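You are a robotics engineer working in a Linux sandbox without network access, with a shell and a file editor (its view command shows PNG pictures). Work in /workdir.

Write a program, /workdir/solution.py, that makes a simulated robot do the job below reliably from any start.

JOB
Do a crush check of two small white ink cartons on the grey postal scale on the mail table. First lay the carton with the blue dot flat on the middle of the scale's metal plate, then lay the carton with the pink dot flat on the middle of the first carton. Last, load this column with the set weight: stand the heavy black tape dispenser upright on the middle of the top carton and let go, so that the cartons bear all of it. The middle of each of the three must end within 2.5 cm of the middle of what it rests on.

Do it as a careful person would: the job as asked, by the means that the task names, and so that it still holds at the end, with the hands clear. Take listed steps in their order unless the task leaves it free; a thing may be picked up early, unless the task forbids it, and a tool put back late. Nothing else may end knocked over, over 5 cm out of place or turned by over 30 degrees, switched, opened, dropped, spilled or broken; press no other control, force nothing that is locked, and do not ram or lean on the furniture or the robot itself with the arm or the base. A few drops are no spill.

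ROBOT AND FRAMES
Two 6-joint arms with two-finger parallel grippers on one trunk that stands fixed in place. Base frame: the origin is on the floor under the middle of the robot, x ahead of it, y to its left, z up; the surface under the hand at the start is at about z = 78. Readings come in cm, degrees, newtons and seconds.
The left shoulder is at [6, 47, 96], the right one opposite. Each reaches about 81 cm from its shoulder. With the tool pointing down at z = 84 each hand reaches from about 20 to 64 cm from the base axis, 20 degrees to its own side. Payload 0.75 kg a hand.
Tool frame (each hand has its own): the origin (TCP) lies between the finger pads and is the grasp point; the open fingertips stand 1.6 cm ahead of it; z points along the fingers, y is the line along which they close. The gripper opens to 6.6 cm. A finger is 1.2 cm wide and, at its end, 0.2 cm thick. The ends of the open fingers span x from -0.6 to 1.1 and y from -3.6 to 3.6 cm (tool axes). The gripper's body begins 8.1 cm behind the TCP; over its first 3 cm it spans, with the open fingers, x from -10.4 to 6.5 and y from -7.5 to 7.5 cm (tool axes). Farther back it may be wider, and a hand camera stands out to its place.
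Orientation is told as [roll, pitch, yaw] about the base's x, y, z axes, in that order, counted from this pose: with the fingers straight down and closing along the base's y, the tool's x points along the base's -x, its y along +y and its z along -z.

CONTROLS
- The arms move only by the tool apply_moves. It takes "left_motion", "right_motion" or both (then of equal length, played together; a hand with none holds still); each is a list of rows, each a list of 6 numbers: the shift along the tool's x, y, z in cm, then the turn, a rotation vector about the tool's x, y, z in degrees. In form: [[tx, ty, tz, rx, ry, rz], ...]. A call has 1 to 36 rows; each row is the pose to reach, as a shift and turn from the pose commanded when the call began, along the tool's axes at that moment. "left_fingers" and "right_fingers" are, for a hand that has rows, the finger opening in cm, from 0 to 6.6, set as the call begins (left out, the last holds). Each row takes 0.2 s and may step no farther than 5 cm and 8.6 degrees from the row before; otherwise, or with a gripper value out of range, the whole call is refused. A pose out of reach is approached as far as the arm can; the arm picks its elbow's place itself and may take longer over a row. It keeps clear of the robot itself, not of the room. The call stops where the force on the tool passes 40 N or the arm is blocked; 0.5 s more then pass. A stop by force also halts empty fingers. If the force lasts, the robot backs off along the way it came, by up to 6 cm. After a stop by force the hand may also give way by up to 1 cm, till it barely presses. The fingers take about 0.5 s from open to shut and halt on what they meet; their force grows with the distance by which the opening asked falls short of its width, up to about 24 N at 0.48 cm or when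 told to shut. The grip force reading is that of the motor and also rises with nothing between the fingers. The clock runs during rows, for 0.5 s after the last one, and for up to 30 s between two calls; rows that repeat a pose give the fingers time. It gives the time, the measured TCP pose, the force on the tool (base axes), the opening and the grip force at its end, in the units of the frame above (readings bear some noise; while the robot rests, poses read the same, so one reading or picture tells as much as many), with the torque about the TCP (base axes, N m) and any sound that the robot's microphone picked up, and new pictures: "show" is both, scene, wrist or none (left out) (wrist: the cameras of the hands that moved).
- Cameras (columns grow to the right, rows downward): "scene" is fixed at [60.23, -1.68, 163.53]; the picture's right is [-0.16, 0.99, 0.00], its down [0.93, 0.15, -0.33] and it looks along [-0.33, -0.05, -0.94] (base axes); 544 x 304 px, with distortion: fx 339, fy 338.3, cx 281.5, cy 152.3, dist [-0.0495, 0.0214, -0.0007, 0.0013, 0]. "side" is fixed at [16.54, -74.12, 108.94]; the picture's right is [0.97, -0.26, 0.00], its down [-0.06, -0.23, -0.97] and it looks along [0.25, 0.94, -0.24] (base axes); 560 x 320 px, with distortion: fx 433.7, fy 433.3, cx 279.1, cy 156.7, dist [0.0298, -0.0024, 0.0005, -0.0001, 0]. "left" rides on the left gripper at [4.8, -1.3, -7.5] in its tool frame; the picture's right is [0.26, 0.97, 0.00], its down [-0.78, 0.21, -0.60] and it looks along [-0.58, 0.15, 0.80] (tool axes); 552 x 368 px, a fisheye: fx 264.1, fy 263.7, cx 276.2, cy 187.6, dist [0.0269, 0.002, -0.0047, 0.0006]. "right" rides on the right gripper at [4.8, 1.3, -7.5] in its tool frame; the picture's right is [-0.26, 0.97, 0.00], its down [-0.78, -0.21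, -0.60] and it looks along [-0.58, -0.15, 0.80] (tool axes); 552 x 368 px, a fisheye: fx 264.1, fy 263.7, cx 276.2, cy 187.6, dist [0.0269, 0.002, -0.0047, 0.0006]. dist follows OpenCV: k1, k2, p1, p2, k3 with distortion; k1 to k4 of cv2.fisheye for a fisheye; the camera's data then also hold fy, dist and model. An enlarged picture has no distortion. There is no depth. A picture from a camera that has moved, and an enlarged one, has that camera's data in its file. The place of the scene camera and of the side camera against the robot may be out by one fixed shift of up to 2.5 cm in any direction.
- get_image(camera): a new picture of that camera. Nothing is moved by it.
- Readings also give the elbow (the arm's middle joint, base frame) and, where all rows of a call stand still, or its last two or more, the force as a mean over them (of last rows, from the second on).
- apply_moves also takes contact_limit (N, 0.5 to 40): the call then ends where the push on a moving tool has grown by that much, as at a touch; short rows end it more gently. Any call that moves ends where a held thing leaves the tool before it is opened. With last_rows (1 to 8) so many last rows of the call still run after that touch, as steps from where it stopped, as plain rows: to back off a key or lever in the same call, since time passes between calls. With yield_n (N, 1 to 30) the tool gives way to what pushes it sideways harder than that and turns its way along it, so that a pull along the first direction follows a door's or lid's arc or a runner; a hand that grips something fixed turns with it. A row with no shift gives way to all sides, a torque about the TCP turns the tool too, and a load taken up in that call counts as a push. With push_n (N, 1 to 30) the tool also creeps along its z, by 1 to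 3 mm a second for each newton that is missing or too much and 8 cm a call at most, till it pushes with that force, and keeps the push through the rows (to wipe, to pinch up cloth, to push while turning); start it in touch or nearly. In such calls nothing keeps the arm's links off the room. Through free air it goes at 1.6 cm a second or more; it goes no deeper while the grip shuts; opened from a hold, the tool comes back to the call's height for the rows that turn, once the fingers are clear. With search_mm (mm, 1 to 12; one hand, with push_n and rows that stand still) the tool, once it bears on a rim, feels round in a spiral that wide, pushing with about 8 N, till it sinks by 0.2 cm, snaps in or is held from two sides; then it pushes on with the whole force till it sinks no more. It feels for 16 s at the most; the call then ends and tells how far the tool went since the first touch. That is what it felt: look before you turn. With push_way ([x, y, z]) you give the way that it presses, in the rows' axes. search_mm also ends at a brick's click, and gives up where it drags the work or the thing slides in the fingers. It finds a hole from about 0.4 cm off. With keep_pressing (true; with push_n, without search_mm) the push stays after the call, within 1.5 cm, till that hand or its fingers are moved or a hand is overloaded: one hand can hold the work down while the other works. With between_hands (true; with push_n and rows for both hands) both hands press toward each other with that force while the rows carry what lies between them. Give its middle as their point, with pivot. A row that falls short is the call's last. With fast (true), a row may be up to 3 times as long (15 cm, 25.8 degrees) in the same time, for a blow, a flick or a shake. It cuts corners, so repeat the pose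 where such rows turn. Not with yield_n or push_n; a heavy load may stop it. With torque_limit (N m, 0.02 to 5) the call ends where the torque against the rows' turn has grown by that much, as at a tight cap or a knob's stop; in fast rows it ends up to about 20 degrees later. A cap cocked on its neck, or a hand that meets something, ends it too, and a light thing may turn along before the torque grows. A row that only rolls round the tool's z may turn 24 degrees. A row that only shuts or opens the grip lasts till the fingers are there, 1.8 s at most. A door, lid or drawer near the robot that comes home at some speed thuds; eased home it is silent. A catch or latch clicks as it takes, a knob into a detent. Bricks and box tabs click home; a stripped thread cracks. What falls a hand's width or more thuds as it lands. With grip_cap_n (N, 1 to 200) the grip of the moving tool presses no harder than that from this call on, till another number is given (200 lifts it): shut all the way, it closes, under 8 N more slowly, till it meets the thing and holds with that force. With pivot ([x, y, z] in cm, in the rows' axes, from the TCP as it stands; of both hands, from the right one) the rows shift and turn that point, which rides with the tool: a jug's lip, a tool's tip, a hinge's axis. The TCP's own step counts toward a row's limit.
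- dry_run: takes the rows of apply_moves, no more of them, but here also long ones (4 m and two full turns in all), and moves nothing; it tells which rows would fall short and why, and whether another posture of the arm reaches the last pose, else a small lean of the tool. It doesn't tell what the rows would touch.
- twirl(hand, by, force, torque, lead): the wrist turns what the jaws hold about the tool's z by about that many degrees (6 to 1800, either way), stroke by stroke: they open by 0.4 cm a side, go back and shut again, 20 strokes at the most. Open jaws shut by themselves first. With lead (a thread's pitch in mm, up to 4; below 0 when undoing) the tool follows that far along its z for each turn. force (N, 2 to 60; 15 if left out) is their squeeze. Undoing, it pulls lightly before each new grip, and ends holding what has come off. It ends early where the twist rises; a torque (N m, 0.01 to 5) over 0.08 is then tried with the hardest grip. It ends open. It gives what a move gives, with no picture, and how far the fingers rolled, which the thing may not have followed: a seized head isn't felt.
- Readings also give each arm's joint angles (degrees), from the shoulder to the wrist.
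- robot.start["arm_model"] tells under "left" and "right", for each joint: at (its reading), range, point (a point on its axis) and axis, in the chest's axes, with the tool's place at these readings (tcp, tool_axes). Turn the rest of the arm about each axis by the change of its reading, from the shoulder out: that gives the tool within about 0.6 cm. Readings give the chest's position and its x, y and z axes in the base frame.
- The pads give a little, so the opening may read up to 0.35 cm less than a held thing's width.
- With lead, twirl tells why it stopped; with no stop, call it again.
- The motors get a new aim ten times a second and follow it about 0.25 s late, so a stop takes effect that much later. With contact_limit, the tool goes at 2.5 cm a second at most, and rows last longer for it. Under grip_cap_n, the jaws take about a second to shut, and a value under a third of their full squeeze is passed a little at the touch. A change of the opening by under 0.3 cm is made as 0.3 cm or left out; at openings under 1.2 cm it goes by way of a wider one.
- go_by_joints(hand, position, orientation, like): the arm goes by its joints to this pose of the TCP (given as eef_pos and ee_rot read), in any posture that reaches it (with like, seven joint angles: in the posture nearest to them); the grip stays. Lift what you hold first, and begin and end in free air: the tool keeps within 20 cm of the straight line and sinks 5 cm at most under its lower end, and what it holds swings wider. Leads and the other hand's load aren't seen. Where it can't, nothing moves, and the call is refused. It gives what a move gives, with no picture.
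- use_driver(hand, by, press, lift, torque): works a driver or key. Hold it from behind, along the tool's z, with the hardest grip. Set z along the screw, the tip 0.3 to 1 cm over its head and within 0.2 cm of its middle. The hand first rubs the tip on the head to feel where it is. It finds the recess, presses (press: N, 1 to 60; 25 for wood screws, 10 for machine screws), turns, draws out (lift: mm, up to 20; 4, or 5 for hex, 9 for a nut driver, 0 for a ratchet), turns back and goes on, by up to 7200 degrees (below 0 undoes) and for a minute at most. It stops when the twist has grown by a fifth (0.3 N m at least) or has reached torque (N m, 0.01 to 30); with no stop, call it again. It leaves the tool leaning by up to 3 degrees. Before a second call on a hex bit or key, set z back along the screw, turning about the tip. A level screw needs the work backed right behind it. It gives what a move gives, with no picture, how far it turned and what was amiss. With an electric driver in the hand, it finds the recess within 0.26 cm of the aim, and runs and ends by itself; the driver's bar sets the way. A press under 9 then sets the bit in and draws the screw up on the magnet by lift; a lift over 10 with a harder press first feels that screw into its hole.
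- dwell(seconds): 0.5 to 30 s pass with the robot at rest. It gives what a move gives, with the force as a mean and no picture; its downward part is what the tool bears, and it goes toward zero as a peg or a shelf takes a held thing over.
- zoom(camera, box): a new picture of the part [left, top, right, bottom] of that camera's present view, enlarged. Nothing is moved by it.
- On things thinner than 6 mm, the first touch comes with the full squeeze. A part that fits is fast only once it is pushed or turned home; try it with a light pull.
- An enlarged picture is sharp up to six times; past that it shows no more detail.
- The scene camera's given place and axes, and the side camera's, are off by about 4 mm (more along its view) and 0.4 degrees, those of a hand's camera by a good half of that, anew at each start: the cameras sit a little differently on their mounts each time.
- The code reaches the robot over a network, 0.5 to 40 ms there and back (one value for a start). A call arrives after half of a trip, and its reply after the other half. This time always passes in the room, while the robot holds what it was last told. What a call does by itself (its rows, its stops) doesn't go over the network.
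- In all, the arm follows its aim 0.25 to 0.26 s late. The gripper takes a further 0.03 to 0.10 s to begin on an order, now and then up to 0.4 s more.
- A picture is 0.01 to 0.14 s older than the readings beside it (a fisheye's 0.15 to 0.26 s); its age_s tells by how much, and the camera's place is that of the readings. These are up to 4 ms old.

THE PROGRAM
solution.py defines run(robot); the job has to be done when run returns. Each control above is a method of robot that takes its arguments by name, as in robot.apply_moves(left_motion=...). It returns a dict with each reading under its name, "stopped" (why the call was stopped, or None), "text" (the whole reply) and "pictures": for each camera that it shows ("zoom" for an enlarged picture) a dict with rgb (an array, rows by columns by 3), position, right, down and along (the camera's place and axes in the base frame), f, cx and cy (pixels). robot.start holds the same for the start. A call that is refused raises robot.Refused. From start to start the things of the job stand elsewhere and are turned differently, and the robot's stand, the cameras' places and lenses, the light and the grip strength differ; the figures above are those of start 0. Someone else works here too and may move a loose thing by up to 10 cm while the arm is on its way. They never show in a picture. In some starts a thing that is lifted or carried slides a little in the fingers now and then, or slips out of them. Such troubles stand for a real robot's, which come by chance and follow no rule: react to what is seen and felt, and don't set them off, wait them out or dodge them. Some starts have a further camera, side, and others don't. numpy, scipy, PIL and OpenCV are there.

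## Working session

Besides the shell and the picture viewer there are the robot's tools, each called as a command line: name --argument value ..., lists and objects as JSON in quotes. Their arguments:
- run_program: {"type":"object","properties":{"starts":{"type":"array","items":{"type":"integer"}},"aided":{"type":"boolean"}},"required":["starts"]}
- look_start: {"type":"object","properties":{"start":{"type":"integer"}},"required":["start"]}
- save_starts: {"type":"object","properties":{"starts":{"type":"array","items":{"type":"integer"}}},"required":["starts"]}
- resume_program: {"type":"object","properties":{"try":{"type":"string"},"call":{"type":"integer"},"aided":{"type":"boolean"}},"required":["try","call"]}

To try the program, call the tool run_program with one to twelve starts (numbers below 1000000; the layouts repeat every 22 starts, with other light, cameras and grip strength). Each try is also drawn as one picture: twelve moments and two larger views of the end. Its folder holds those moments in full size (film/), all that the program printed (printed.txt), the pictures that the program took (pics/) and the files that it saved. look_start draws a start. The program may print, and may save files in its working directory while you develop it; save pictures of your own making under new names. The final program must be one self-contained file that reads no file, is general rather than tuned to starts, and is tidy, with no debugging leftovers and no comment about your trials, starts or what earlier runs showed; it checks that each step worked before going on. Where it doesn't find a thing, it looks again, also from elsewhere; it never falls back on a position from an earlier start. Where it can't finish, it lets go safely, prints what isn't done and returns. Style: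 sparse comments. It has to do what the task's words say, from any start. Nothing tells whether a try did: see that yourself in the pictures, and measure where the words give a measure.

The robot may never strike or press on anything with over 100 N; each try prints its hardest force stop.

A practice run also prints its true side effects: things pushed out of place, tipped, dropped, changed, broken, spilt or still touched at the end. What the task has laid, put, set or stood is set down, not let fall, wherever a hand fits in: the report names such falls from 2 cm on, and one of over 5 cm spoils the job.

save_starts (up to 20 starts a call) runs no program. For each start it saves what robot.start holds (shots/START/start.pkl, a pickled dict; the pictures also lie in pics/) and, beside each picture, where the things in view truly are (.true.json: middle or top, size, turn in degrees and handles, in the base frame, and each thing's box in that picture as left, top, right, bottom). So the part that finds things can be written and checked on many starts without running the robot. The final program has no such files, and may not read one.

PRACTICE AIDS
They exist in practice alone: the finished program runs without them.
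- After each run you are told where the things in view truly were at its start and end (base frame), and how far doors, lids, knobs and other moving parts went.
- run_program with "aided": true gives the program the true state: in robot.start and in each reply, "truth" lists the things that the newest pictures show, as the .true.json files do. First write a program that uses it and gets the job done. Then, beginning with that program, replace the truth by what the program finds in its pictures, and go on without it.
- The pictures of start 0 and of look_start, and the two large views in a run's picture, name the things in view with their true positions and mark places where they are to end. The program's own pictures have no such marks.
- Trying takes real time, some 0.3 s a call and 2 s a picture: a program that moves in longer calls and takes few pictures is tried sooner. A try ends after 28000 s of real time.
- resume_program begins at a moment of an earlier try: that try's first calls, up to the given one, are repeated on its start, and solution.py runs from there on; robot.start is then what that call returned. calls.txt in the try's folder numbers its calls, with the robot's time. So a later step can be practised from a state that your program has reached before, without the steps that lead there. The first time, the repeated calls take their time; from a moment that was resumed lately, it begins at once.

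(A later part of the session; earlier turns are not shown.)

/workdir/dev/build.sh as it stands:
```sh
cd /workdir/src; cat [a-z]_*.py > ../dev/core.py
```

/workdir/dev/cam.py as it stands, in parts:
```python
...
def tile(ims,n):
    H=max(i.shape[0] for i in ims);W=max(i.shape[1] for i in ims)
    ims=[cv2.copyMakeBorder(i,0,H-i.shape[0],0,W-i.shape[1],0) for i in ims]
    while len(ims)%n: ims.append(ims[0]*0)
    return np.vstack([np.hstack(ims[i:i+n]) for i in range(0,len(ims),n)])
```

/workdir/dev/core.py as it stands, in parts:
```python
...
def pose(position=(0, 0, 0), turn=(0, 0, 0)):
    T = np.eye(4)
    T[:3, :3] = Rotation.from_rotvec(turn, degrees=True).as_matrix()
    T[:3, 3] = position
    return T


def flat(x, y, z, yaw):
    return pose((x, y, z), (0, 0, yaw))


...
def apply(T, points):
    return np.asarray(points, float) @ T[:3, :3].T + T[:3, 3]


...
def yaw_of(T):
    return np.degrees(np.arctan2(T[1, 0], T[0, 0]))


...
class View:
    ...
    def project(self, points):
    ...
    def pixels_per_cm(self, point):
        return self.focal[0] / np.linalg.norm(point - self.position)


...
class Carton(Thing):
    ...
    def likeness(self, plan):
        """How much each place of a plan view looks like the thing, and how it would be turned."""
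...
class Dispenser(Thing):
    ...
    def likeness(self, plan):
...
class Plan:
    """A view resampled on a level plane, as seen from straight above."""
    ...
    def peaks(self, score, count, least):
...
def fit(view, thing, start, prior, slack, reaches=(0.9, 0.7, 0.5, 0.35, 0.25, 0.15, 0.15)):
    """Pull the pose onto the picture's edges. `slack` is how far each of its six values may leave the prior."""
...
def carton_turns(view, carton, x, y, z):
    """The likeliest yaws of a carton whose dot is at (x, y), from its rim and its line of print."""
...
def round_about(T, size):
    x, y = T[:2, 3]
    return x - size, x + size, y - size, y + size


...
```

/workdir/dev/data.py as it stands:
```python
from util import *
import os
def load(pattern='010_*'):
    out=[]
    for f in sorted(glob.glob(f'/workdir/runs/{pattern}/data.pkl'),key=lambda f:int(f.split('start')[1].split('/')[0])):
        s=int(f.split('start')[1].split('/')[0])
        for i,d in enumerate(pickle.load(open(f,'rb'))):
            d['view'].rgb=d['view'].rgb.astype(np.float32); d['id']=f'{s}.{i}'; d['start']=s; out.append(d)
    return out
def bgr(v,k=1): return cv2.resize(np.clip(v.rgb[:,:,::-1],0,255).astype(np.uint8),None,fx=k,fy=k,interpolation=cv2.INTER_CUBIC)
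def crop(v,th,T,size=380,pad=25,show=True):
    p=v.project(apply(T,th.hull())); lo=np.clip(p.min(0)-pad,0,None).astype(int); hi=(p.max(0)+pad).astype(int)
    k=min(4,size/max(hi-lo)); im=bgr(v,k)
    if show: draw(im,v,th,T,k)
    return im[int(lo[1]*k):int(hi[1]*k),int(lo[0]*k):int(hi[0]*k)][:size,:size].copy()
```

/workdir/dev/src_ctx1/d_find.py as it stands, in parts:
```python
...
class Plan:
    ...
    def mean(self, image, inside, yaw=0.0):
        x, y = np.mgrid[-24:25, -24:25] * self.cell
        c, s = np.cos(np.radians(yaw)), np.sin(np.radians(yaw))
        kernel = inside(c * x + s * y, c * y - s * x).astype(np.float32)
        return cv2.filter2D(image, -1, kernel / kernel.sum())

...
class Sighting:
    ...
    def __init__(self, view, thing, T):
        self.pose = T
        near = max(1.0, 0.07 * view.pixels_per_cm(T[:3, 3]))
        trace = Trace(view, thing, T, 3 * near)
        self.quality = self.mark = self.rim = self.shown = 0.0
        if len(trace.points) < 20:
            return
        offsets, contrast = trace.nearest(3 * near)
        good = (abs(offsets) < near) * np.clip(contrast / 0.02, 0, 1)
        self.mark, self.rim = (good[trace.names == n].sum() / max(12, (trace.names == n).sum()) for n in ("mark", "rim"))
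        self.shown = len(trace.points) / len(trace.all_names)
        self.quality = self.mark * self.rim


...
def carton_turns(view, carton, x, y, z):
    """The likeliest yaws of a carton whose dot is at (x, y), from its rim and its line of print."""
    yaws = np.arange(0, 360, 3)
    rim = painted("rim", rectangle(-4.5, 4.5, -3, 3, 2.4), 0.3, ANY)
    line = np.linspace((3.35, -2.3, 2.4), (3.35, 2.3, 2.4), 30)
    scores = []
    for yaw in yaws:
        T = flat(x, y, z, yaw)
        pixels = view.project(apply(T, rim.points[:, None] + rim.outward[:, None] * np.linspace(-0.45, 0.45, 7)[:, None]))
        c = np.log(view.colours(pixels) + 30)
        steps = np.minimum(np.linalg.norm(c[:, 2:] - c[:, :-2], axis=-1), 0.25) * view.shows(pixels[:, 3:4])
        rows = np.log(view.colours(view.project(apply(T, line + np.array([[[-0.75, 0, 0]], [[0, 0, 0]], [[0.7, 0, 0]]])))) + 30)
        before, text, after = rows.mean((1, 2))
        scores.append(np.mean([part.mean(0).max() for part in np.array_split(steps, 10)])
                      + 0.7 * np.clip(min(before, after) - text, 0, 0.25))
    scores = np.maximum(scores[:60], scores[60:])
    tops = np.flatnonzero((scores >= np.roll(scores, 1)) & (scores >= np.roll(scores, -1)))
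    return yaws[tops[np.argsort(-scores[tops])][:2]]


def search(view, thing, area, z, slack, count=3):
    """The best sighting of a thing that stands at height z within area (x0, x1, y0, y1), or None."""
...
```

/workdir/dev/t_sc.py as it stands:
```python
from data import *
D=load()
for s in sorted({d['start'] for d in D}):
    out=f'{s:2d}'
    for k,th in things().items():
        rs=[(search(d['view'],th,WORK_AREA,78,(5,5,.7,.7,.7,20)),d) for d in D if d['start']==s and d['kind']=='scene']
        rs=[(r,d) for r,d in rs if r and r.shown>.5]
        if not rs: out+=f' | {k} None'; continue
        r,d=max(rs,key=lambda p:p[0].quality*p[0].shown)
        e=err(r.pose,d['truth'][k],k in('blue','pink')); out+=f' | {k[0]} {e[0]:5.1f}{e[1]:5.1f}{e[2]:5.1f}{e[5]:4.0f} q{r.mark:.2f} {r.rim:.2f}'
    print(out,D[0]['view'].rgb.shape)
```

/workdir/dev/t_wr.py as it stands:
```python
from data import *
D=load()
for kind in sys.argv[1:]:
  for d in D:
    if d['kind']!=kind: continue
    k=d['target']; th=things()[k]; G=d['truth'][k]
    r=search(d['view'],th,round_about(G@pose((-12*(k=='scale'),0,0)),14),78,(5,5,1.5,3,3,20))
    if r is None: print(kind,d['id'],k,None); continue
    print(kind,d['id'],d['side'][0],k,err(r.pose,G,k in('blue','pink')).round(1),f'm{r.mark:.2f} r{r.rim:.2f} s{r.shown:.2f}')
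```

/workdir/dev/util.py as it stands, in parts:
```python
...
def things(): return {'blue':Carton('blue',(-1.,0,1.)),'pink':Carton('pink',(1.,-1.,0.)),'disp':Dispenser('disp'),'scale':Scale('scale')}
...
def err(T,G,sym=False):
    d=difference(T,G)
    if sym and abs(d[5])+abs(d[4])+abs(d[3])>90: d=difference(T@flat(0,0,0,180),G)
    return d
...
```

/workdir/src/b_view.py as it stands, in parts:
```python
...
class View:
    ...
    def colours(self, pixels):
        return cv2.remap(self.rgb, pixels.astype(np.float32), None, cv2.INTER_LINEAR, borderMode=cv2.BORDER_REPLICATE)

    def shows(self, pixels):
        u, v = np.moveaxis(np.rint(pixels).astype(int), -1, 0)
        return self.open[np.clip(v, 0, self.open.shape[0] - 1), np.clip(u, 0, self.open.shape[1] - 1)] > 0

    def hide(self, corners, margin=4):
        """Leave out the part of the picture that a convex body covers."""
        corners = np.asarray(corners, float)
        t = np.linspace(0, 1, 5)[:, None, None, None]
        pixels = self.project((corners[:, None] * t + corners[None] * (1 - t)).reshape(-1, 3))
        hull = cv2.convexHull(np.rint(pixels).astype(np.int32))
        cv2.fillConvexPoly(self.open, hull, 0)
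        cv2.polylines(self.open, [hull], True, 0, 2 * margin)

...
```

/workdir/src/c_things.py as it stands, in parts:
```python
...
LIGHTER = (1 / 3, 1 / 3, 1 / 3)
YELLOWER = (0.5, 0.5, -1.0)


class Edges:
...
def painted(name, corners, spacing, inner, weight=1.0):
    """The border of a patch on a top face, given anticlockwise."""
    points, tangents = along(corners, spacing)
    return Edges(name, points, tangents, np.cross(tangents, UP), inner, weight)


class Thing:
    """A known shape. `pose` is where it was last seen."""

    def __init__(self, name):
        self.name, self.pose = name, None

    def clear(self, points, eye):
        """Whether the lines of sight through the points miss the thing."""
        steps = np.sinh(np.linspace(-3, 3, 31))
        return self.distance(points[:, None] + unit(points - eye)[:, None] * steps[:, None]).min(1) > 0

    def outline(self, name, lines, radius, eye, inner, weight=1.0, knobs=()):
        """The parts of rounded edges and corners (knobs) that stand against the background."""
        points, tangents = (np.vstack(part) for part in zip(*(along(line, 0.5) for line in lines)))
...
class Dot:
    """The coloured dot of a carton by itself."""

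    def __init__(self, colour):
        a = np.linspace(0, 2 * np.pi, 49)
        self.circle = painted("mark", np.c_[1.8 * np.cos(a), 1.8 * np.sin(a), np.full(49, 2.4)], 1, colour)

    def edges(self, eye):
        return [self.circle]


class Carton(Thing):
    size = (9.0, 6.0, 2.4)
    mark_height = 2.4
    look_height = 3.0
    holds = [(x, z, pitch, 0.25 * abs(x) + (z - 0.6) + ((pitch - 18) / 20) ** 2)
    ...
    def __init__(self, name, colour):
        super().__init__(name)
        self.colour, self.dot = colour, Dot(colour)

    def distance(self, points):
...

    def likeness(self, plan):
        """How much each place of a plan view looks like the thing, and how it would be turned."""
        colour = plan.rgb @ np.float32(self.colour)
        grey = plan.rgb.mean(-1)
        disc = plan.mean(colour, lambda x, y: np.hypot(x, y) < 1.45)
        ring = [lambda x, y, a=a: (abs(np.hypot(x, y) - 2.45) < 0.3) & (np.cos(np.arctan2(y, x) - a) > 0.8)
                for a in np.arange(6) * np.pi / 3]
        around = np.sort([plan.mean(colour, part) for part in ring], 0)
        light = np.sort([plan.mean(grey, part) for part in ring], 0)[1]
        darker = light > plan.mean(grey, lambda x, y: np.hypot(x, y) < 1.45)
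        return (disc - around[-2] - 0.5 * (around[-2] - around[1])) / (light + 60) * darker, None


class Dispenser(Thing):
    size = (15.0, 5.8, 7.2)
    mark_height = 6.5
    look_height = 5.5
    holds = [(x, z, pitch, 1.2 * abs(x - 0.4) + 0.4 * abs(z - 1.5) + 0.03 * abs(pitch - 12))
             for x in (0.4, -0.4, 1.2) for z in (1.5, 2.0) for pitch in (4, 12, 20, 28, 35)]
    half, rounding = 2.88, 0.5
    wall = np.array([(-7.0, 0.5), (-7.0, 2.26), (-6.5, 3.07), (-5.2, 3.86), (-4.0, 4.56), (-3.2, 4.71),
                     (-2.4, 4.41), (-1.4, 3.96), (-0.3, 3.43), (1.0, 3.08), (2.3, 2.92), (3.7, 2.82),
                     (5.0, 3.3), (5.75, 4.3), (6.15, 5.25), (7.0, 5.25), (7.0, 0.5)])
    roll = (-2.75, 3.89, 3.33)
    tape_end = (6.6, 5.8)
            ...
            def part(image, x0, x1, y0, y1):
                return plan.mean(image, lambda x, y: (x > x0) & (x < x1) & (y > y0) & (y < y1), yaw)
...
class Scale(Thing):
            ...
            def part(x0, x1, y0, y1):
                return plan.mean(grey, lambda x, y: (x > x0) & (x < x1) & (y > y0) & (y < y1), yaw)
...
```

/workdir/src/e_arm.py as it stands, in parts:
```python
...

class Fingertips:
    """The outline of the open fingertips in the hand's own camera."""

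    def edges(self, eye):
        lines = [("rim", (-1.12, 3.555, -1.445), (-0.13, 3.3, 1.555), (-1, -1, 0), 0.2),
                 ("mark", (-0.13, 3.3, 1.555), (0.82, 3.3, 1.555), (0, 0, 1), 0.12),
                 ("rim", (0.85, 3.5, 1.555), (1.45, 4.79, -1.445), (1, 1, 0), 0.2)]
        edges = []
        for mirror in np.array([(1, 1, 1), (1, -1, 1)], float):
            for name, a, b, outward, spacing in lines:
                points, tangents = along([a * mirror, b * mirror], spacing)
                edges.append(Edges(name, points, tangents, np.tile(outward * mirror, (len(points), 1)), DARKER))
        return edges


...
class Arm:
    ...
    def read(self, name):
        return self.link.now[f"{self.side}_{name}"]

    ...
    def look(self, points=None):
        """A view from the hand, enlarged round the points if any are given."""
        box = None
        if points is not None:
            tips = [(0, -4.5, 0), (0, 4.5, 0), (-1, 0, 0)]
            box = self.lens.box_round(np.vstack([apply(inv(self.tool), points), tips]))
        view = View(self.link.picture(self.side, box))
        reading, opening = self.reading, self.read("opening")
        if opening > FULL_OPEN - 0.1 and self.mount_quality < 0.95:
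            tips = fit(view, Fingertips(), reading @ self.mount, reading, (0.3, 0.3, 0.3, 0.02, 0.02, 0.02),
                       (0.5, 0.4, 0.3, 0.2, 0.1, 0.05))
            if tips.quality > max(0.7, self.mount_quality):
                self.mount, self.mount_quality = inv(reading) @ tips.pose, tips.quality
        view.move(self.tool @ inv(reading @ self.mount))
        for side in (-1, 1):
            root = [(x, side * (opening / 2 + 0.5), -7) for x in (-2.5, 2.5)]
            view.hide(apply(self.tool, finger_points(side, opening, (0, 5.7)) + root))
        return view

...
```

View /workdir/start0/pics/000_scene.png

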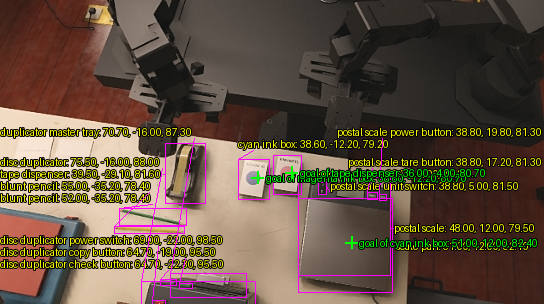

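```bash
cd /workdir/dev; sh build.sh; time python t_sc.py; time python t_wr.py plate hover close; cat cam.py | head -40
```

```text
 2 | b  33.5-21.6 -0.2  89 q0.59 0.49 | p  -1.8  0.7  1.0  -0 q1.00 1.00 | d  -1.3 -0.2 -0.2   3 q0.86 0.57 | s  -1.9  0.8  1.2  -0 q1.00 1.00 (307, 544, 3)
 4 | b  -1.1 -1.8  0.6   0 q0.44 0.99 | p  -0.8 -1.7  0.5   0 q1.00 1.00 | d  -0.4 -2.3 -0.3   2 q0.89 0.62 | s  -1.1 -1.4  1.0   0 q1.00 1.00 (307, 544, 3)
 6 | b  -0.0  1.4 -0.1   0 q0.75 1.00 | p   0.1  1.4 -0.2   0 q1.00 1.00 | d   0.3  1.3 -0.4   1 q0.98 0.62 | s   0.2  1.6 -0.6  -0 q1.00 0.97 (307, 544, 3)
11 | b  -1.8 -0.4  0.0 -83 q0.85 0.56 | p  -1.3 -0.2  0.3   0 q1.00 1.00 | d  -0.0 -0.4 -0.1  -1 q0.86 0.66 | s  -1.5 -0.0  0.2   0 q1.00 0.99 (307, 544, 3)
12 | b  19.3-12.7  0.0  20 q0.54 0.50 | p   0.5 -2.5  0.3  -0 q1.00 1.00 | d  -1.7 -3.1 -0.2   1 q0.76 0.66 | s   0.6 -2.3  0.5  -0 q1.00 1.00 (307, 544, 3)
17 | b  -0.5 -1.1 -0.1 -78 q0.81 0.50 | p  -0.1 -1.1  0.4  -0 q1.00 0.86 | d  -0.3 -1.6 -0.2   2 q0.96 0.64 | s  -0.2 -1.0  1.1  -0 q1.00 0.97 (307, 544, 3)
19 | b  -1.2  1.0  0.7   0 q0.54 1.00 | p  -0.9  1.0  0.9   0 q1.00 1.00 | d  -2.2  0.3 -0.4   0 q0.90 0.68 | s  -0.8  1.0  1.5   0 q1.00 0.94 (307, 544, 3)
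31 | b   2.0 -0.7  0.6  -0 q0.73 0.86 | p   2.3 -0.9  0.8  -0 q1.00 1.00 | d   2.0 -1.0  0.2   1 q0.96 0.62 | s   2.1 -0.5  1.5  -0 q0.95 0.84 (307, 544, 3)
34 | b  -1.9  0.5  0.4  -0 q0.48 1.00 | p  -1.8  0.4  0.1  -0 q1.00 1.00 | d  -1.7  0.2 -0.3   2 q0.95 0.73 | s  -1.8  0.6 -0.6   0 q1.00 0.89 (307, 544, 3)
37 | b   1.6 -0.4  0.1 -79 q0.79 0.49 | p   1.8 -0.3  0.7  -0 q1.00 1.00 | d   4.6 -0.6 -0.0-174 q0.79 0.52 | s   1.6 -0.1  1.2   0 q1.00 0.99 (307, 544, 3)
plate 2.3 l scale [-0.3  1.7 -0.6  1.3  1.3  4.2] m0.86 r0.99 s0.86
plate 4.3 l scale [-0.8 -0.2 -0.7 -2.6  1.5  4.3] m0.86 r0.92 s0.87
plate 6.3 l scale [ 1.1  0.4 -0.1  3.4 -2.8 -2.3] m0.86 r0.97 s0.81
plate 11.3 l scale [-0.4  1.2 -0.7  1.4  1.6  1.5] m0.86 r0.96 s0.88
plate 12.3 l scale [-0.3 -0.9 -0.4 -1.8  0.3  0.9] m0.86 r0.94 s0.88
plate 17.3 l scale [ -25.6   -1.6    0.2   -2.5   -1.6 -174.8] m0.86 r0.72 s0.69
plate 19.3 l scale [-25.1   0.5  -0.2   2.1   1.5 177.4] m0.86 r0.69 s0.70
plate 31.3 l scale [-0.6  0.9 -0.6 -1.5  0.9  7.5] m0.86 r0.91 s0.85
plate 34.3 l scale [-0.2 -0.8 -0.4 -1.7 -0.1  0.9] m0.86 r0.87 s0.88
plate 37.3 l scale [-25.5   0.2   0.6   5.9  -0.  178.5] m0.86 r0.66 s0.70
hover 2.5 l blue [ 0.5  0.6 -0.1 -0.9  0.9  4. ] m1.00 r0.97 s0.79
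hover 2.7 r pink [ 0.2 -0.8 -0.1  0.   2.4 -0.2] m1.00 r0.96 s0.61
hover 2.9 r disp [-0.7 -0.3 -0.4  1.1  1.6  0.6] m0.98 r0.84 s0.75
hover 4.5 l blue [ -0.6   0.1  -0.6  -2.2   1.  -57.8] m1.00 r0.37 s0.77
hover 4.7 l pink [ -0.5  -0.1  -0.4  -4.   -0.1 -79.9] m1.00 r0.48 s0.80
hover 4.9 r disp [-0.1  0.9 -0.1  0.5 -1.1  2.3] m1.00 r0.86 s0.64
hover 6.5 r blue [-0.3  0.9  0.2  1.7  0.3  1.2] m1.00 r0.86 s0.98
hover 6.7 r blue [-0.4  0.8  0.1  1.3  0.6  1.1] m1.00 r0.85 s0.98
hover 6.9 r blue [-0.4  0.9  0.1  1.2  0.   1.1] m1.00 r0.89 s0.97
hover 11.5 r blue [-0.2  1.1  0.1  1.8 -0.5 -0.3] m1.00 r0.99 s0.79
hover 11.7 r pink [-0.2  0.9  0.3  0.9 -0.7 -0.7] m1.00 r1.00 s0.71
hover 11.9 r disp [ 0.5  0.6 -0.1  0.5 -1.7 -0.6] m0.92 r0.97 s0.78
hover 12.5 l blue [-0.6 -0.5 -0.2 -1.8  1.7  0.6] m1.00 r0.96 s0.75
hover 12.7 l pink [-0.3 -0.6 -0.  -2.2  0.9  0.2] m1.00 r1.00 s0.95
hover 12.9 r disp [ 0.7  0.4 -0.1 -1.4 -2.2 -0.4] m0.86 r0.99 s0.78
hover 17.5 r blue [ 0.2 -0.5 -0.  -2.3  0.7  3.3] m0.98 r0.96 s0.88
hover 17.7 r pink [ 0.  -0.5 -0.2 -3.3  0.8  3. ] m1.00 r0.87 s0.51
hover 17.9 r blue [ 5.   3.7  0.3 -0.5  0.8 64.6] m0.41 r0.46 s0.71
hover 19.5 r blue [-0.1 -0.1 -0.1  0.9  0.8  2. ] m1.00 r0.86 s0.87
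hover 19.7 r pink [ 0.3 -0.   0.1 -0.7 -0.3  2. ] m1.00 r0.98 s0.71
hover 19.9 r blue [-0.2 -0.1 -0.1 -0.5  1.8  1.6] m1.00 r0.87 s0.84
hover 31.5 l blue [-0.3 -0.2 -0.5 -4.3  2.3  6.1] m1.00 r0.93 s0.84
hover 31.7 r pink [ 0.4  0.4  0.2 -1.7 -1.7 -0.9] m1.00 r0.99 s0.82
hover 31.9 r blue [ 0.6  0.7  0.4  0.9 -2.8 -1. ] m0.90 r0.92 s0.92
hover 34.5 l blue [-0.5 -0.4 -0.3 -1.6  1.6  0.5] m1.00 r0.92 s0.75
hover 34.7 l pink [-0.3 -0.5 -0.  -2.1  0.8  0.1] m1.00 r0.99 s1.00
hover 34.9 r disp [ 0.7  0.4 -0.1 -1.3 -1.6 -0.5] m0.82 r0.99 s0.79
hover 37.5 r blue [ 0.5 -0.1  0.1 -1.5 -1.1  2.1] m1.00 r0.93 s0.91
hover 37.7 r pink [ 0.3 -0.5 -0.4 -2.7 -0.6  1.9] m1.00 r0.97 s0.74
hover 37.9 r blue [ 0.4  0.1 -0.3 -1.1 -1.4  2.4] m0.79 r0.90 s0.85
close 2.6 l blue [ 0.5  0.6  0.1 -1.3  0.8  4.2] m1.00 r0.91 s1.00
close 2.8 r pink [ 2.9 -0.5 -0.  -0.5  1.6 -1. ] m1.00 r0.85 s0.87
close 2.10 r disp [-0.5 -0.4 -0.3  1.   2.2  0. ] m0.98 r0.89 s0.92
close 4.6 l blue [-0.5  0.2 -0.4 -3.4  2.2  4.1] m1.00 r0.87 s0.99
close 4.8 l pink [-0.2  0.1 -0.5 -3.3  2.7  3.1] m1.00 r1.00 s1.00
close 4.10 r disp [-0.4  0.9  0.   0.5 -1.3  2.4] m0.99 r0.85 s0.86
close 6.6 r blue [-0.4  0.8  0.   1.2  0.1  1.3] m1.00 r1.00 s0.96
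close 6.8 r blue [-0.4  0.8  0.   1.4  0.2  1.2] m1.00 r1.00 s1.00
close 6.10 r blue [-0.4  0.8  0.1  1.3  0.2  1.3] m1.00 r1.00 s1.00
close 11.6 r blue [-0.4  1.1  0.   1.9 -1.4  0.2] m0.96 r0.99 s0.94
close 11.8 r pink [-0.7  0.5  0.6 -1.9 -1.4 -0.8] m0.69 r0.81 s0.96
close 11.10 r disp [ 0.3  0.6 -0.1  0.5 -1.8 -0.4] m1.00 r0.98 s0.95
close 12.6 l blue [-0.5 -0.4 -0.1 -2.6  0.7  0.6] m1.00 r0.84 s0.99
close 12.8 l pink [-0.2 -0.5 -0.  -3.   0.6  0.3] m0.79 r1.00 s1.00
close 12.10 r disp [ 0.5  0.5  0.  -1.3 -2.9 -0. ] m1.00 r0.93 s0.95
close 17.6 r blue [ 3.  -3.7 -0.1 -2.4  0.   2.4] m0.98 r0.90 s0.92
close 17.8 r pink [ 0.  -0.3 -0.3 -2.9 -0.2  3.6] m0.56 r0.99 s0.90
close 19.6 r blue [-0.1 -0.1 -0.3 -0.7  0.6  2.4] m0.96 r0.90 s1.00
close 19.8 r pink [ 0.2 -0.1  0.2 -1.9 -0.9  2. ] m0.98 r0.91 s0.97
close 19.10 r blue [-0.1 -0.1 -0.1 -0.   0.6  2.4] m1.00 r0.88 s1.00
close 31.6 l blue [-0.2  0.1 -0.4 -4.3  2.1  6.5] m1.00 r1.00 s1.00
close 31.8 r pink [ 0.2  0.7  0.1 -1.7 -2.  -0.3] m1.00 r1.00 s0.97
close 31.10 r blue [ 0.4  0.8  0.4 -1.  -2.8 -0.5] m1.00 r1.00 s0.97
close 34.6 l blue [-0.5 -0.3 -0.1 -2.4  0.5  0.6] m1.00 r0.86 s1.00
close 34.8 l pink [-0.2 -0.4  0.  -2.9  0.3  0.2] m1.00 r0.98 s1.00
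close 34.10 r disp [ 0.5  0.6 -0.1 -0.9 -2.9 -0. ] m0.98 r0.91 s0.96
close 37.6 r blue [-0.3 -1.2 -0.2 -2.7  0.7 84.9] m1.00 r0.48 s0.66
close 37.8 r pink [ 0.1 -0.3 -0.3 -3.6 -1.3  2. ] m1.00 r0.94 s0.99
import numpy as np, cv2
class Cam:
    def __init__(s,p):
        s.p=p; s.pos=np.array(p['position'],float)
        R=np.array([p['right'],p['down'],p['along']],float).T
        u,_,v=np.linalg.svd(R); s.R=u@v
        s.f=np.array([p['f'],p.get('fy',p['f'])]); s.c=np.array([p['cx'],p['cy']]); s.model=p.get('model'); s.d=np.array(p.get('dist',[0]*5),float)
        s.rgb=p.get('rgb')
    def proj(s,P):
        Q=(np.asarray(P,float)-s.pos)@s.R
        if s.model=='fisheye':
            r=np.hypot(Q[...,0],Q[...,1])+1e-9; t=np.arctan2(r,Q[...,2]); k=s.d
            td=t*(1+k[0]*t**2+k[1]*t**4+k[2]*t**6+k[3]*t**8)
            xy=Q[...,:2]*(td/r)[...,None]
        else:
            x,y=Q[...,0]/Q[...,2],Q[...,1]/Q[...,2]; k1,k2,p1,p2,k3=s.d; r2=x*x+y*y; g=1+k1*r2+k2*r2**2+k3*r2**3
            xy=np.stack([x*g+2*p1*x*y+p2*(r2+2*x*x),y*g+p1*(r2+2*y*y)+2*p2*x*y],-1)
        return xy*s.f+s.c
    def plane(s,o,u,v,ur,vr,res):
        U,V=np.meshgrid(np.arange(ur[0],ur[1],res),np.arange(vr[0],vr[1],res))
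        P=np.array(o)+U[...,None]*np.array(u)+V[...,None]*np.array(v)
        m=s.proj(P).astype('float32')
        return cv2.remap(s.rgb,m[...,0],m[...,1],cv2.INTER_CUBIC)
def grid(im,ur,vr,res,step=1,gamma=1):
    im=(255*(im[:,:,::-1]/255.)**gamma).astype('uint8').copy(); ov=im.copy()
    for u in np.arange(np.ceil(ur[0]),ur[1],step):
        x=int(round((u-ur[0])/res)); cv2.line(ov,(x,0),(x,im.shape[0]),(0,255,0) if u else (0,0,255),1); cv2.putText(im,f'{u:g}',(x+1,10),0,0.35,(0,0,255),1)
    for v in np.arange(np.ceil(vr[0]),vr[1],step):
        y=int(round((v-vr[0])/res)); cv2.line(ov,(0,y),(im.shape[1],y),(0,255,0) if v else (0,0,255),1); cv2.putText(im,f'{v:g}',(1,y-2),0,0.35,(0,0,255),1)
    return cv2.addWeighted(im,0.75,ov,0.25,0)
def tile(ims,n):
    H=max(i.shape[0] for i in ims);W=max(i.shape[1] for i in ims)
    ims=[cv2.copyMakeBorder(i,0,H-i.shape[0],0,W-i.shape[1],0) for i in ims]
    while len(ims)%n: ims.append(ims[0]*0)
    return np.vstack([np.hstack(ims[i:i+n]) for i in range(0,len(ims),n)])
real	0m57.392s
user	0m57.185s
sys	0m0.320s

real	0m15.701s
user	0m15.707s
sys	0m0.176s
```

```bash
cd /workdir/dev; cat > t7.py <<'E'
from data import *
D=load()
ims=[]
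for d in D:
    if d['kind']=='scene':
        G=d['truth']; v=d['view']
        ims.append((d['start'],d))
out=[]
for s in sorted({d['start'] for d in D}):
    ds=[d for d in D if d['start']==s and d['kind']=='scene']
    for k in ('blue','disp'):
        th=things()[k]
        def score(d):
            p=d['view'].project(d['truth'][k][:3,3]); h,w=d['view'].open.shape
            return min(p[0],w-p[0],p[1],h-p[1])
        d=max(ds,key=score)
        im=crop(d['view'],th,d['truth'][k],size=260,pad=30,show=False); cv2.putText(im,d['id'],(3,14),0,.5,(0,255,255),1); out.append(im)
print([ (d['id'],d['view'].rgb.shape,round(d['view'].pixels_per_cm(np.array([45,0,78])),1)) for d in D if d['kind']=='scene'][::3])
cv2.imwrite('m1.png',tile(out,5))
E
python t7.py
```

```text
[('2.0', (307, 544, 3), np.float64(5.3)), ('4.0', (307, 544, 3), np.float64(6.1)), ('6.0', (307, 544, 3), np.float64(5.6)), ('11.0', (307, 544, 3), np.float64(5.1)), ('12.0', (307, 544, 3), np.float64(5.1)), ('17.0', (307, 544, 3), np.float64(5.4)), ('19.0', (307, 544, 3), np.float64(6.0)), ('31.0', (307, 544, 3), np.float64(8.1)), ('34.0', (307, 544, 3), np.float64(4.7)), ('37.0', (307, 544, 3), np.float64(5.8))]
```

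View /workdir/dev/m1.png

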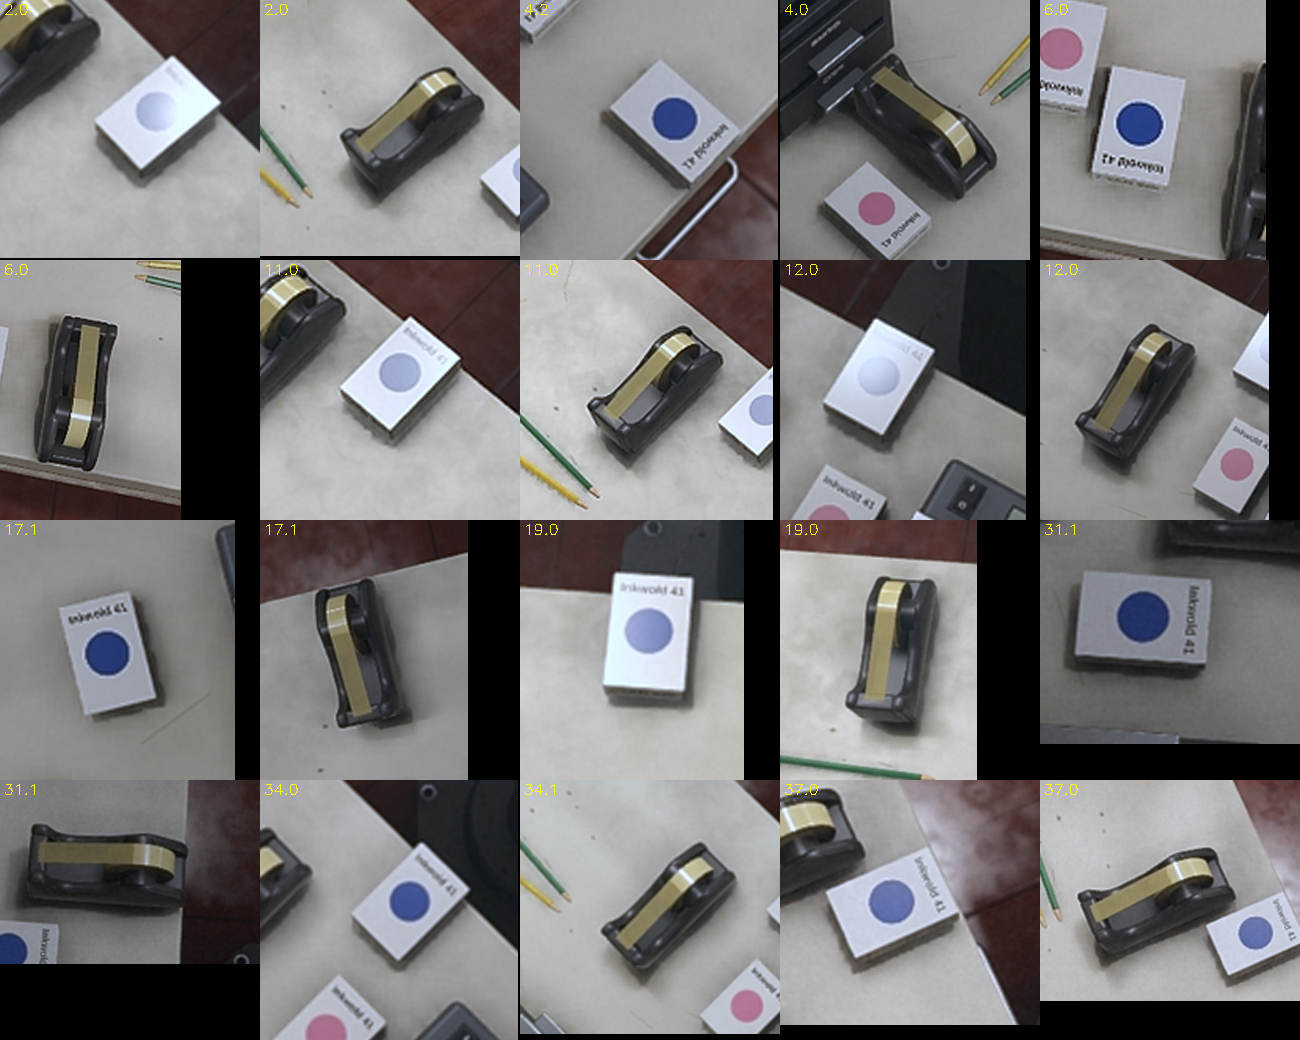

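```bash
cd /workdir/dev; cat > t7.py <<'E'
from data import *
import core
D={d['id']:d for d in load()}
out=[]
for i,k in (('17.1','blue'),('11.0','blue'),('37.0','blue'),('4.5','blue'),('4.7','pink'),('37.6','blue'),('4.2','blue'),('34.0','blue')):
    d=D[i]; v=d['view']; th=things()[k]; G=d['truth'][k]
    plan=Plan(v,80.4,round_about(G,14)); score,_=th.likeness(plan)
    a,b=next(plan.peaks(score,1,0)); st=flat(plan.xs[a],plan.ys[b],78,0)
    dot=fit(v,th.dot,st,st,(3,3,.7,.1,.1,.1),(1.,.6,.3))
    y=carton_turns(v,th,*dot.pose[:3,3])
    print(i,st[:3,3],dot.pose[:3,3],dot.mark,y,yaw_of(G)%180,score.max())
    out.append(crop(v,th,flat(*dot.pose[:3,3],yaw_of(G)),size=320,pad=12))
cv2.imwrite('m1.png',tile(out,4))
E
python t7.py
```

```text
17.1 [43.55 -9.9  78.  ] [43.37 -9.75 77.98] 0.8541666666666666 [  3 102] 0.0 0.2759141
11.0 [ 32.1  -14.75  78.  ] [ 32.06 -14.66  77.99] 0.8958333333333334 [ 3 87] 0.0 0.067198016
37.0 [ 35.4  -16.85  78.  ] [ 35.36 -16.93  78.02] 0.8333333333333334 [  0 126] 0.0 0.17357725
4.5 [32.5   0.95 78.  ] [33.01  0.82 77.32] 1.0 [ 90 126] 0.0 0.31156147
4.7 [51.1  0.6 78. ] [51.33  0.62 77.44] 1.0 [84 99] 0.0 0.24068803
37.6 [ 34.7  -11.15  78.  ] [ 35.44 -11.61  78.15] 0.8064516129032258 [177  87] 176.0 0.24489917
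4.2 [32.5 -1.3 78. ] [32.63 -1.46 77.94] 0.5208333333333334 [ 0 93] 0.0 0.28315464
34.0 [31.15 -1.4  78.  ] [31.2  -1.24 77.94] 0.5208333333333334 [177  78] 0.0 0.23604396
```

View /workdir/dev/m1.png

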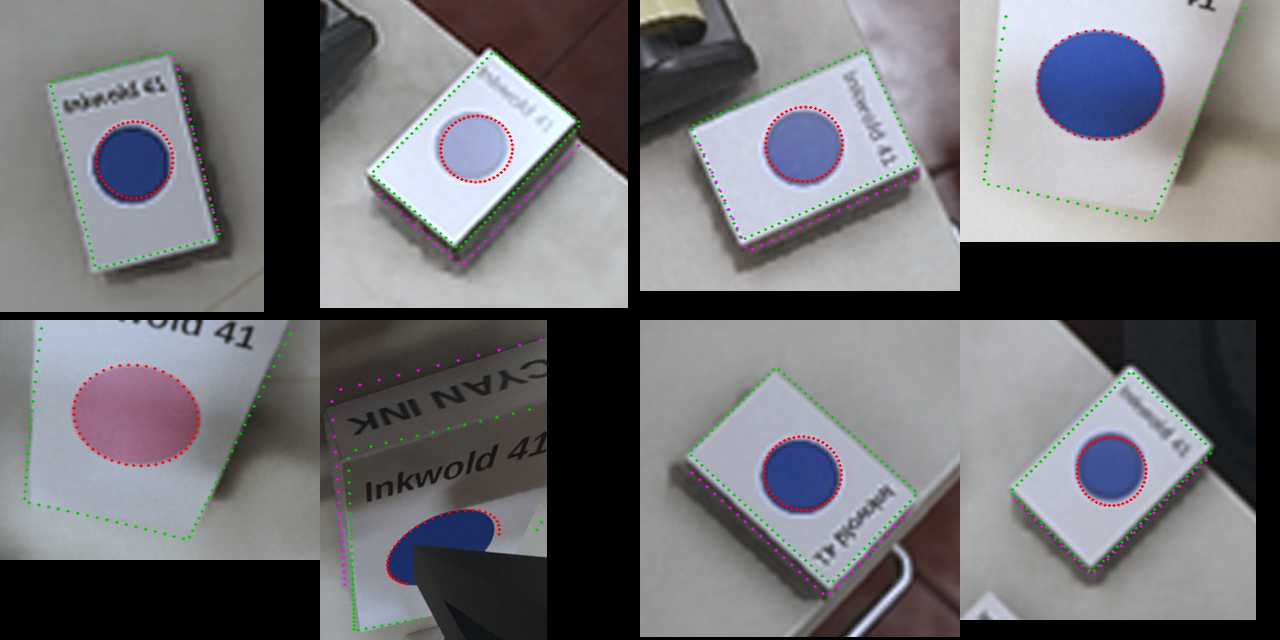

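```bash
cd /workdir; python - <<'E'
import re
p='src/c_things.py'; s=open(p).read()
s=s.replace('''YELLOWER = (0.5, 0.5, -1.0)
''','''YELLOWER = (0.5, 0.5, -1.0)
LESS_GREEN = (0.0, -1.0, 0.0)
''')
s=s.replace('''    """A known shape. `pose` is where it was last seen."""

    def __init__(self, name):
        self.name, self.pose = name, None
''','''    """A known shape. `pose` is where it was last seen; `lost` tells that it has to be looked for."""
    sure = 0.55

    def __init__(self, name):
        self.name, self.pose, self.lost = name, None, True

    def tint(self, view, T):
        """From 0 to 1: whether the picture has the thing's colours at this pose."""
        return 1.0
''')
s=s.replace('''    """The coloured dot of a carton by itself."""

    def __init__(self, colour):
        a = np.linspace(0, 2 * np.pi, 49)
        self.circle = painted("mark", np.c_[1.8 * np.cos(a), 1.8 * np.sin(a), np.full(49, 2.4)], 1, colour)

    def edges(self, eye):
        return [self.circle]
''','''    """The coloured dot of a carton by itself."""

    def __init__(self, colour):
        a = np.linspace(0, 2 * np.pi, 49)
        self.colour = np.float32(colour)
        self.circle = painted("mark", np.c_[1.8 * np.cos(a), 1.8 * np.sin(a), np.full(49, 2.4)], 1, LESS_GREEN)

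    def edges(self, eye):
        return [self.circle]

    def tint(self, view, T):
        inside, outside = (view.sample(apply(T, self.circle.points * (k, k, 1))) for k in (0.65, 1.35))
        return np.clip((inside / (outside + 20)) @ self.colour / 0.03 - (outside / (outside + 20)) @ self.colour / 0.03, 0, 1)
''')
s=s.replace('''        self.colour, self.dot = colour, Dot(colour)
''','''        self.dot = Dot(colour)
        self.tint = self.dot.tint
''')
a=s.index('        colour = plan.rgb @ np.float32(self.colour)'); b=s.index('class Dispenser')
s=s[:a]+'''        light = np.log(plan.rgb + 20)
        disc = plan.mean(light, lambda x, y: np.hypot(x, y) < 1.45)
        ring = [plan.mean(light, lambda x, y: (abs(np.hypot(x, y) - 2.45) < 0.3) & (np.cos(np.arctan2(y, x) - a) > 0.8))
                for a in np.arange(6) * np.pi / 3]
        darker = np.sort((ring - disc)[..., 1], 0)
        tinted = np.sort((disc - ring) @ self.dot.colour, 0)
        even = darker[1] - 0.5 * (darker[-2] - darker[1])
        return np.sqrt(np.clip(even, 0, 0.5) * np.clip(tinted[1], 0, 0.5)), None


'''+s[b:]
s=s.replace('''    size = (15.0, 5.8, 7.2)
''','''    size = (15.0, 5.8, 7.2)
    sure = 0.4
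''')
s=s.replace('''    def likeness(self, plan):
        yellow =''','''    def tint(self, view, T):
        x = np.linspace(-1.5, 5.5, 15)
        tape = view.sample(apply(T, np.c_[x, 0 * x, 7.0 - 0.17 * x]))
        wall = view.sample(apply(T, np.vstack([np.insert(self.wall[3:-3], 1, y, axis=1) for y in (-2.4, 2.4)])))
        return np.clip((tape - wall) @ YELLOWER / (tape.mean() + 60) / 0.1, 0, 1) * (wall.mean() < tape.mean())

    def likeness(self, plan):
        yellow =''')
open(p,'w').write(s)

p='src/b_view.py'; s=open(p).read()
s=s.replace('''    def hide(self''','''    def sample(self, points):
        """The median colour at those of the points that are in view."""
        pixels = self.project(points)[None]
        shown = self.shows(pixels)
        return np.median(self.colours(pixels)[shown], 0) if shown.any() else np.zeros(3)

    def hide(self''')
open(p,'w').write(s)

p='src/d_find.py'; s=open(p).read()
s=s.replace("        self.quality = self.mark * self.rim\n","        self.tint = thing.tint(view, T)\n        self.quality = self.mark * self.rim * self.tint\n")
s=s.replace("self.quality = self.mark = self.rim = self.shown = 0.0","self.quality = self.mark = self.rim = self.tint = self.shown = 0.0")
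s=s.replace('''        steps = np.minimum(np.linalg.norm(c[:, 2:] - c[:, :-2], axis=-1), 0.25) * view.shows(pixels[:, 3:4])
''','''        steps = (c[:, 2:] - c[:, :-2]) * view.shows(pixels[:, [0, -1]]).all(1)[:, None, None]
        sides = [np.linalg.norm(part.mean(0), axis=-1).max() for part in np.array_split(steps, 10)]
''')
s=s.replace('''        scores.append(np.mean([part.mean(0).max() for part in np.array_split(steps, 10)])
                      + 0.7 * np.clip(min(before, after) - text, 0, 0.25))''','''        scores.append(np.tanh(np.divide(sides, 0.06)).mean() + 0.3 * np.clip((min(before, after) - text) / 0.15, 0, 1))''')
s=s.replace("[:2]]","[:3]]")
open(p,'w').write(s)
p='src/e_arm.py'; s=open(p).read()
s=s.replace("class Fingertips:","class Fingertips(Thing):").replace("Fingertips()",'Fingertips("fingertips")')
open(p,'w').write(s)
E
cd dev; sed -i "s/q{r.mark:.2f} {r.rim:.2f}/q{r.mark:.2f} {r.rim:.2f} {r.tint:.1f}/; s/print(out,D\[0\].*/print(out)/" t_sc.py
cat > t_wr.py <<'E'
from data import *
D=load()
for kind in sys.argv[1:]:
  n=0
  for d in D:
    if d['kind']!=kind: continue
    k=d['target']; th=things()[k]; G=d['truth'][k]
    r=search(d['view'],th,round_about(G@pose((-12*(k=='scale'),0,0)),14),78,(5,5,1.5,3,3,20))
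    if r is None: print(kind,d['id'],k,None); continue
    e=err(r.pose,G,k in('blue','pink'))
    if r.quality>0.78 and abs(e[:3]).max()<2 and abs(e[5])<9: n+=1; continue
    print(kind,d['id'],d['side'][0],k,e.round(1),f'm{r.mark:.2f} r{r.rim:.2f} t{r.tint:.2f} s{r.shown:.2f}')
  print(kind,'good',n)
E
sh build.sh; python t_sc.py & python t_wr.py plate hover close > /tmp/w.txt; wait; cat /tmp/w.txt
python - <<'E'
import json,glob
for s in range(22):
    T={}
    for f in glob.glob(f'/workdir/shots/{s}/pics/*.true.json'):
        for t in json.load(open(f))['things']: T[t['name']+str(round(t.get('centre',t.get('top',[0]))[0]))]=t
    pan=[t for n,t in T.items() if 'pan' in n][0]['top']
    print(s,[round(x) for x in pan],[(round(t['centre'][0]-pan[0]),round(t['centre'][1]-pan[1]),round(t['yaw'])) for n,t in T.items() if 'pencil' in n],end=' ; ')
print([t for n,t in T.items() if 'pencil' in n][0]); print(sorted({t['name'] for t in T.values()}))
E
```

```text
 2 | b  -2.2  0.6  0.9  -0 q1.00 1.00 1.0 | p  -1.8  0.7  1.0  -0 q1.00 1.00 1.0 | d  -1.3 -0.2 -0.2   3 q0.86 0.57 1.0 | s  -1.9  0.8  1.2  -0 q1.00 1.00 1.0
 4 | b  -1.0 -1.8  0.5   0 q1.00 0.99 1.0 | p  -0.8 -1.7  0.5   0 q1.00 1.00 1.0 | d  -0.4 -2.3 -0.3   2 q0.89 0.62 1.0 | s  -1.1 -1.4  1.0   0 q1.00 1.00 1.0
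 6 | b   0.1  1.4 -0.2   0 q1.00 1.00 1.0 | p   0.1  1.4 -0.2   0 q1.00 1.00 1.0 | d   0.3  1.3 -0.4   1 q0.98 0.62 1.0 | s   0.2  1.6 -0.6  -0 q1.00 0.97 1.0
11 | b  -1.4 -0.4  0.2   0 q1.00 1.00 1.0 | p  -1.3 -0.1  0.3   0 q1.00 1.00 1.0 | d  -0.0 -0.4 -0.1  -1 q0.86 0.66 1.0 | s  -1.5 -0.0  0.2   0 q1.00 0.99 1.0
12 | b  10.4-12.5 -0.2  46 q0.79 0.47 1.0 | p   0.6 -2.5  0.4  -0 q1.00 1.00 1.0 | d  -1.7 -3.1 -0.2   1 q0.76 0.66 1.0 | s   0.6 -2.3  0.5  -0 q1.00 1.00 1.0
17 | b  -0.3 -1.0  0.6  -0 q1.00 1.00 1.0 | p  -0.1 -1.1  0.5  -0 q1.00 0.86 1.0 | d  -0.3 -1.6 -0.2   2 q0.96 0.64 1.0 | s  -0.2 -1.0  1.1  -0 q1.00 0.97 1.0
19 | b  -1.1  1.0  0.8   0 q1.00 1.00 1.0 | p  -0.9  1.0  1.0   0 q1.00 1.00 1.0 | d  -2.2  0.3 -0.4   0 q0.90 0.68 1.0 | s  -0.8  1.0  1.5   0 q1.00 0.94 1.0
31 | b   2.1 -0.6  1.0  -0 q1.00 1.00 1.0 | p   2.3 -0.9  0.9  -0 q1.00 1.00 1.0 | d   2.0 -1.0  0.2   1 q0.96 0.62 1.0 | s   2.1 -0.5  1.5  -0 q0.95 0.84 1.0
34 | b  -1.8  0.5  0.2  -0 q1.00 1.00 1.0 | p  -1.8  0.4  0.1  -0 q1.00 1.00 1.0 | d  -1.7  0.2 -0.3   2 q0.95 0.73 1.0 | s  -1.8  0.6 -0.6   0 q1.00 0.89 1.0
37 | b   1.6 -0.5  0.7  -0 q1.00 0.99 1.0 | p   1.8 -0.3  0.7   0 q1.00 1.00 1.0 | d   4.6 -0.6 -0.0-174 q0.79 0.52 1.0 | s   1.6 -0.1  1.2   0 q1.00 0.99 1.0
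plate 17.3 l scale [ -25.6   -1.6    0.2   -2.5   -1.6 -174.8] m0.86 r0.72 t1.00 s0.69
plate 19.3 l scale [-25.1   0.5  -0.2   2.1   1.5 177.4] m0.86 r0.69 t1.00 s0.70
plate 34.3 l scale [-0.2 -0.8 -0.4 -1.7 -0.1  0.9] m0.86 r0.87 t1.00 s0.88
plate 37.3 l scale [-25.5   0.2   0.6   5.9  -0.  178.5] m0.86 r0.66 t1.00 s0.70
plate good 6
hover 4.5 l blue [ -0.7   0.   -0.4  -3.2   0.8 -75.3] m1.00 r0.35 t1.00 s0.71
hover 4.7 l pink [ -0.5  -0.1  -0.4  -3.7  -0.5 -87. ] m1.00 r0.44 t1.00 s0.80
hover 6.5 r blue [-0.3  0.9  0.2  1.4 -0.9  1.3] m1.00 r0.74 t1.00 s0.98
hover 17.7 r pink [  0.1  -0.5  -0.2  -2.   -1.4 -62.5] m1.00 r0.47 t1.00 s0.53
hover 17.9 r blue [ 7.1  4.7 -1.   0.1 -0.3 48.8] m0.50 r0.46 t1.00 s0.88
hover good 25
close 2.8 r pink [ 2.9 -0.5 -0.  -0.5  1.6 -1. ] m1.00 r0.85 t1.00 s0.87
close 4.8 l pink [ -2.1  -0.2   1.    1.6   1.2 -14.4] m0.59 r0.58 t1.00 s0.80
close 11.6 r blue [ -0.6   1.1   0.2   2.    1.3 -90.2] m1.00 r0.68 t1.00 s0.93
close 12.6 l blue [-0.5 -0.4 -0.1 -2.4  0.5  0.5] m1.00 r0.74 t1.00 s0.99
close 17.6 r blue [ 3.  -3.7 -0.1 -2.3  0.1  2.4] m1.00 r0.90 t1.00 s0.92
close 17.8 r pink [ 0.1 -0.3 -0.3 -3.3 -0.6  3.4] m0.79 r0.88 t1.00 s0.90
close 37.6 r blue [ -2.8  -1.5   1.6   0.2   3.1 -16. ] m0.65 r0.43 t1.00 s0.61
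close good 21
0 [51, 12, 82] [(1, -47, -93), (4, -47, -84)] ; 1 [51, 17, 82] [(1, -47, -93), (4, -47, -84)] ; 2 [51, 17, 82] [(1, -47, -93)] ; 3 [56, 17, 82] [] ; 4 [51, 22, 82] [(1, -47, -93), (4, -47, -84)] ; 5 [51, 12, 82] [(1, -47, -93), (4, -47, -84)] ; 6 [51, 12, 82] [(1, -47, -93), (4, -47, -84)] ; 7 [51, 17, 82] [(1, -47, -93), (4, -47, -84)] ; 8 [51, 12, 82] [(1, -47, -93), (4, -47, -84)] ; 9 [51, 17, 82] [(1, -47, -93)] ; 10 [51, 17, 82] [(1, -47, -93), (4, -47, -84)] ; 11 [51, 17, 82] [(1, -47, -93), (4, -47, -84)] ; 12 [51, 17, 82] [(1, -47, -93), (4, -47, -84)] ; 13 [51, 22, 82] [(1, -47, -93), (4, -47, -84)] ; 14 [51, 17, 82] [(1, -47, -93), (4, -47, -84)] ; 15 [51, 12, 82] [(1, -47, -93), (4, -47, -84)] ; 16 [51, 12, 82] [(1, -47, -93), (4, -47, -84)] ; 17 [51, 12, 82] [(1, -47, -93), (4, -47, -84)] ; 18 [51, 17, 82] [(1, -47, -93), (4, -47, -84)] ; 19 [51, 12, 82] [(1, -47, -93), (4, -47, -84)] ; 20 [51, 12, 82] [(1, -47, -93), (4, -47, -84)] ; 21 [51, 17, 82] [(1, -47, -93), (4, -47, -84)] ; {'name': 'blunt pencil', 'centre': [52.0, -30.2, 78.4], 'size': [17.5, 0.7, 0.7], 'yaw': -93.0, 'tilt': 0, 'foot_top_z': [78.0, 78.7], 'box': [-18, 83, 45, 139]}
['blunt pencil', 'cyan ink box', 'disc duplicator check button', 'disc duplicator copy button', 'disc duplicator power switch', 'magenta ink box', 'postal scale', 'postal scale pan', 'postal scale power button', 'postal scale tare button', 'postal scale unit switch', 'scale pan', 'tape dispenser']
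```

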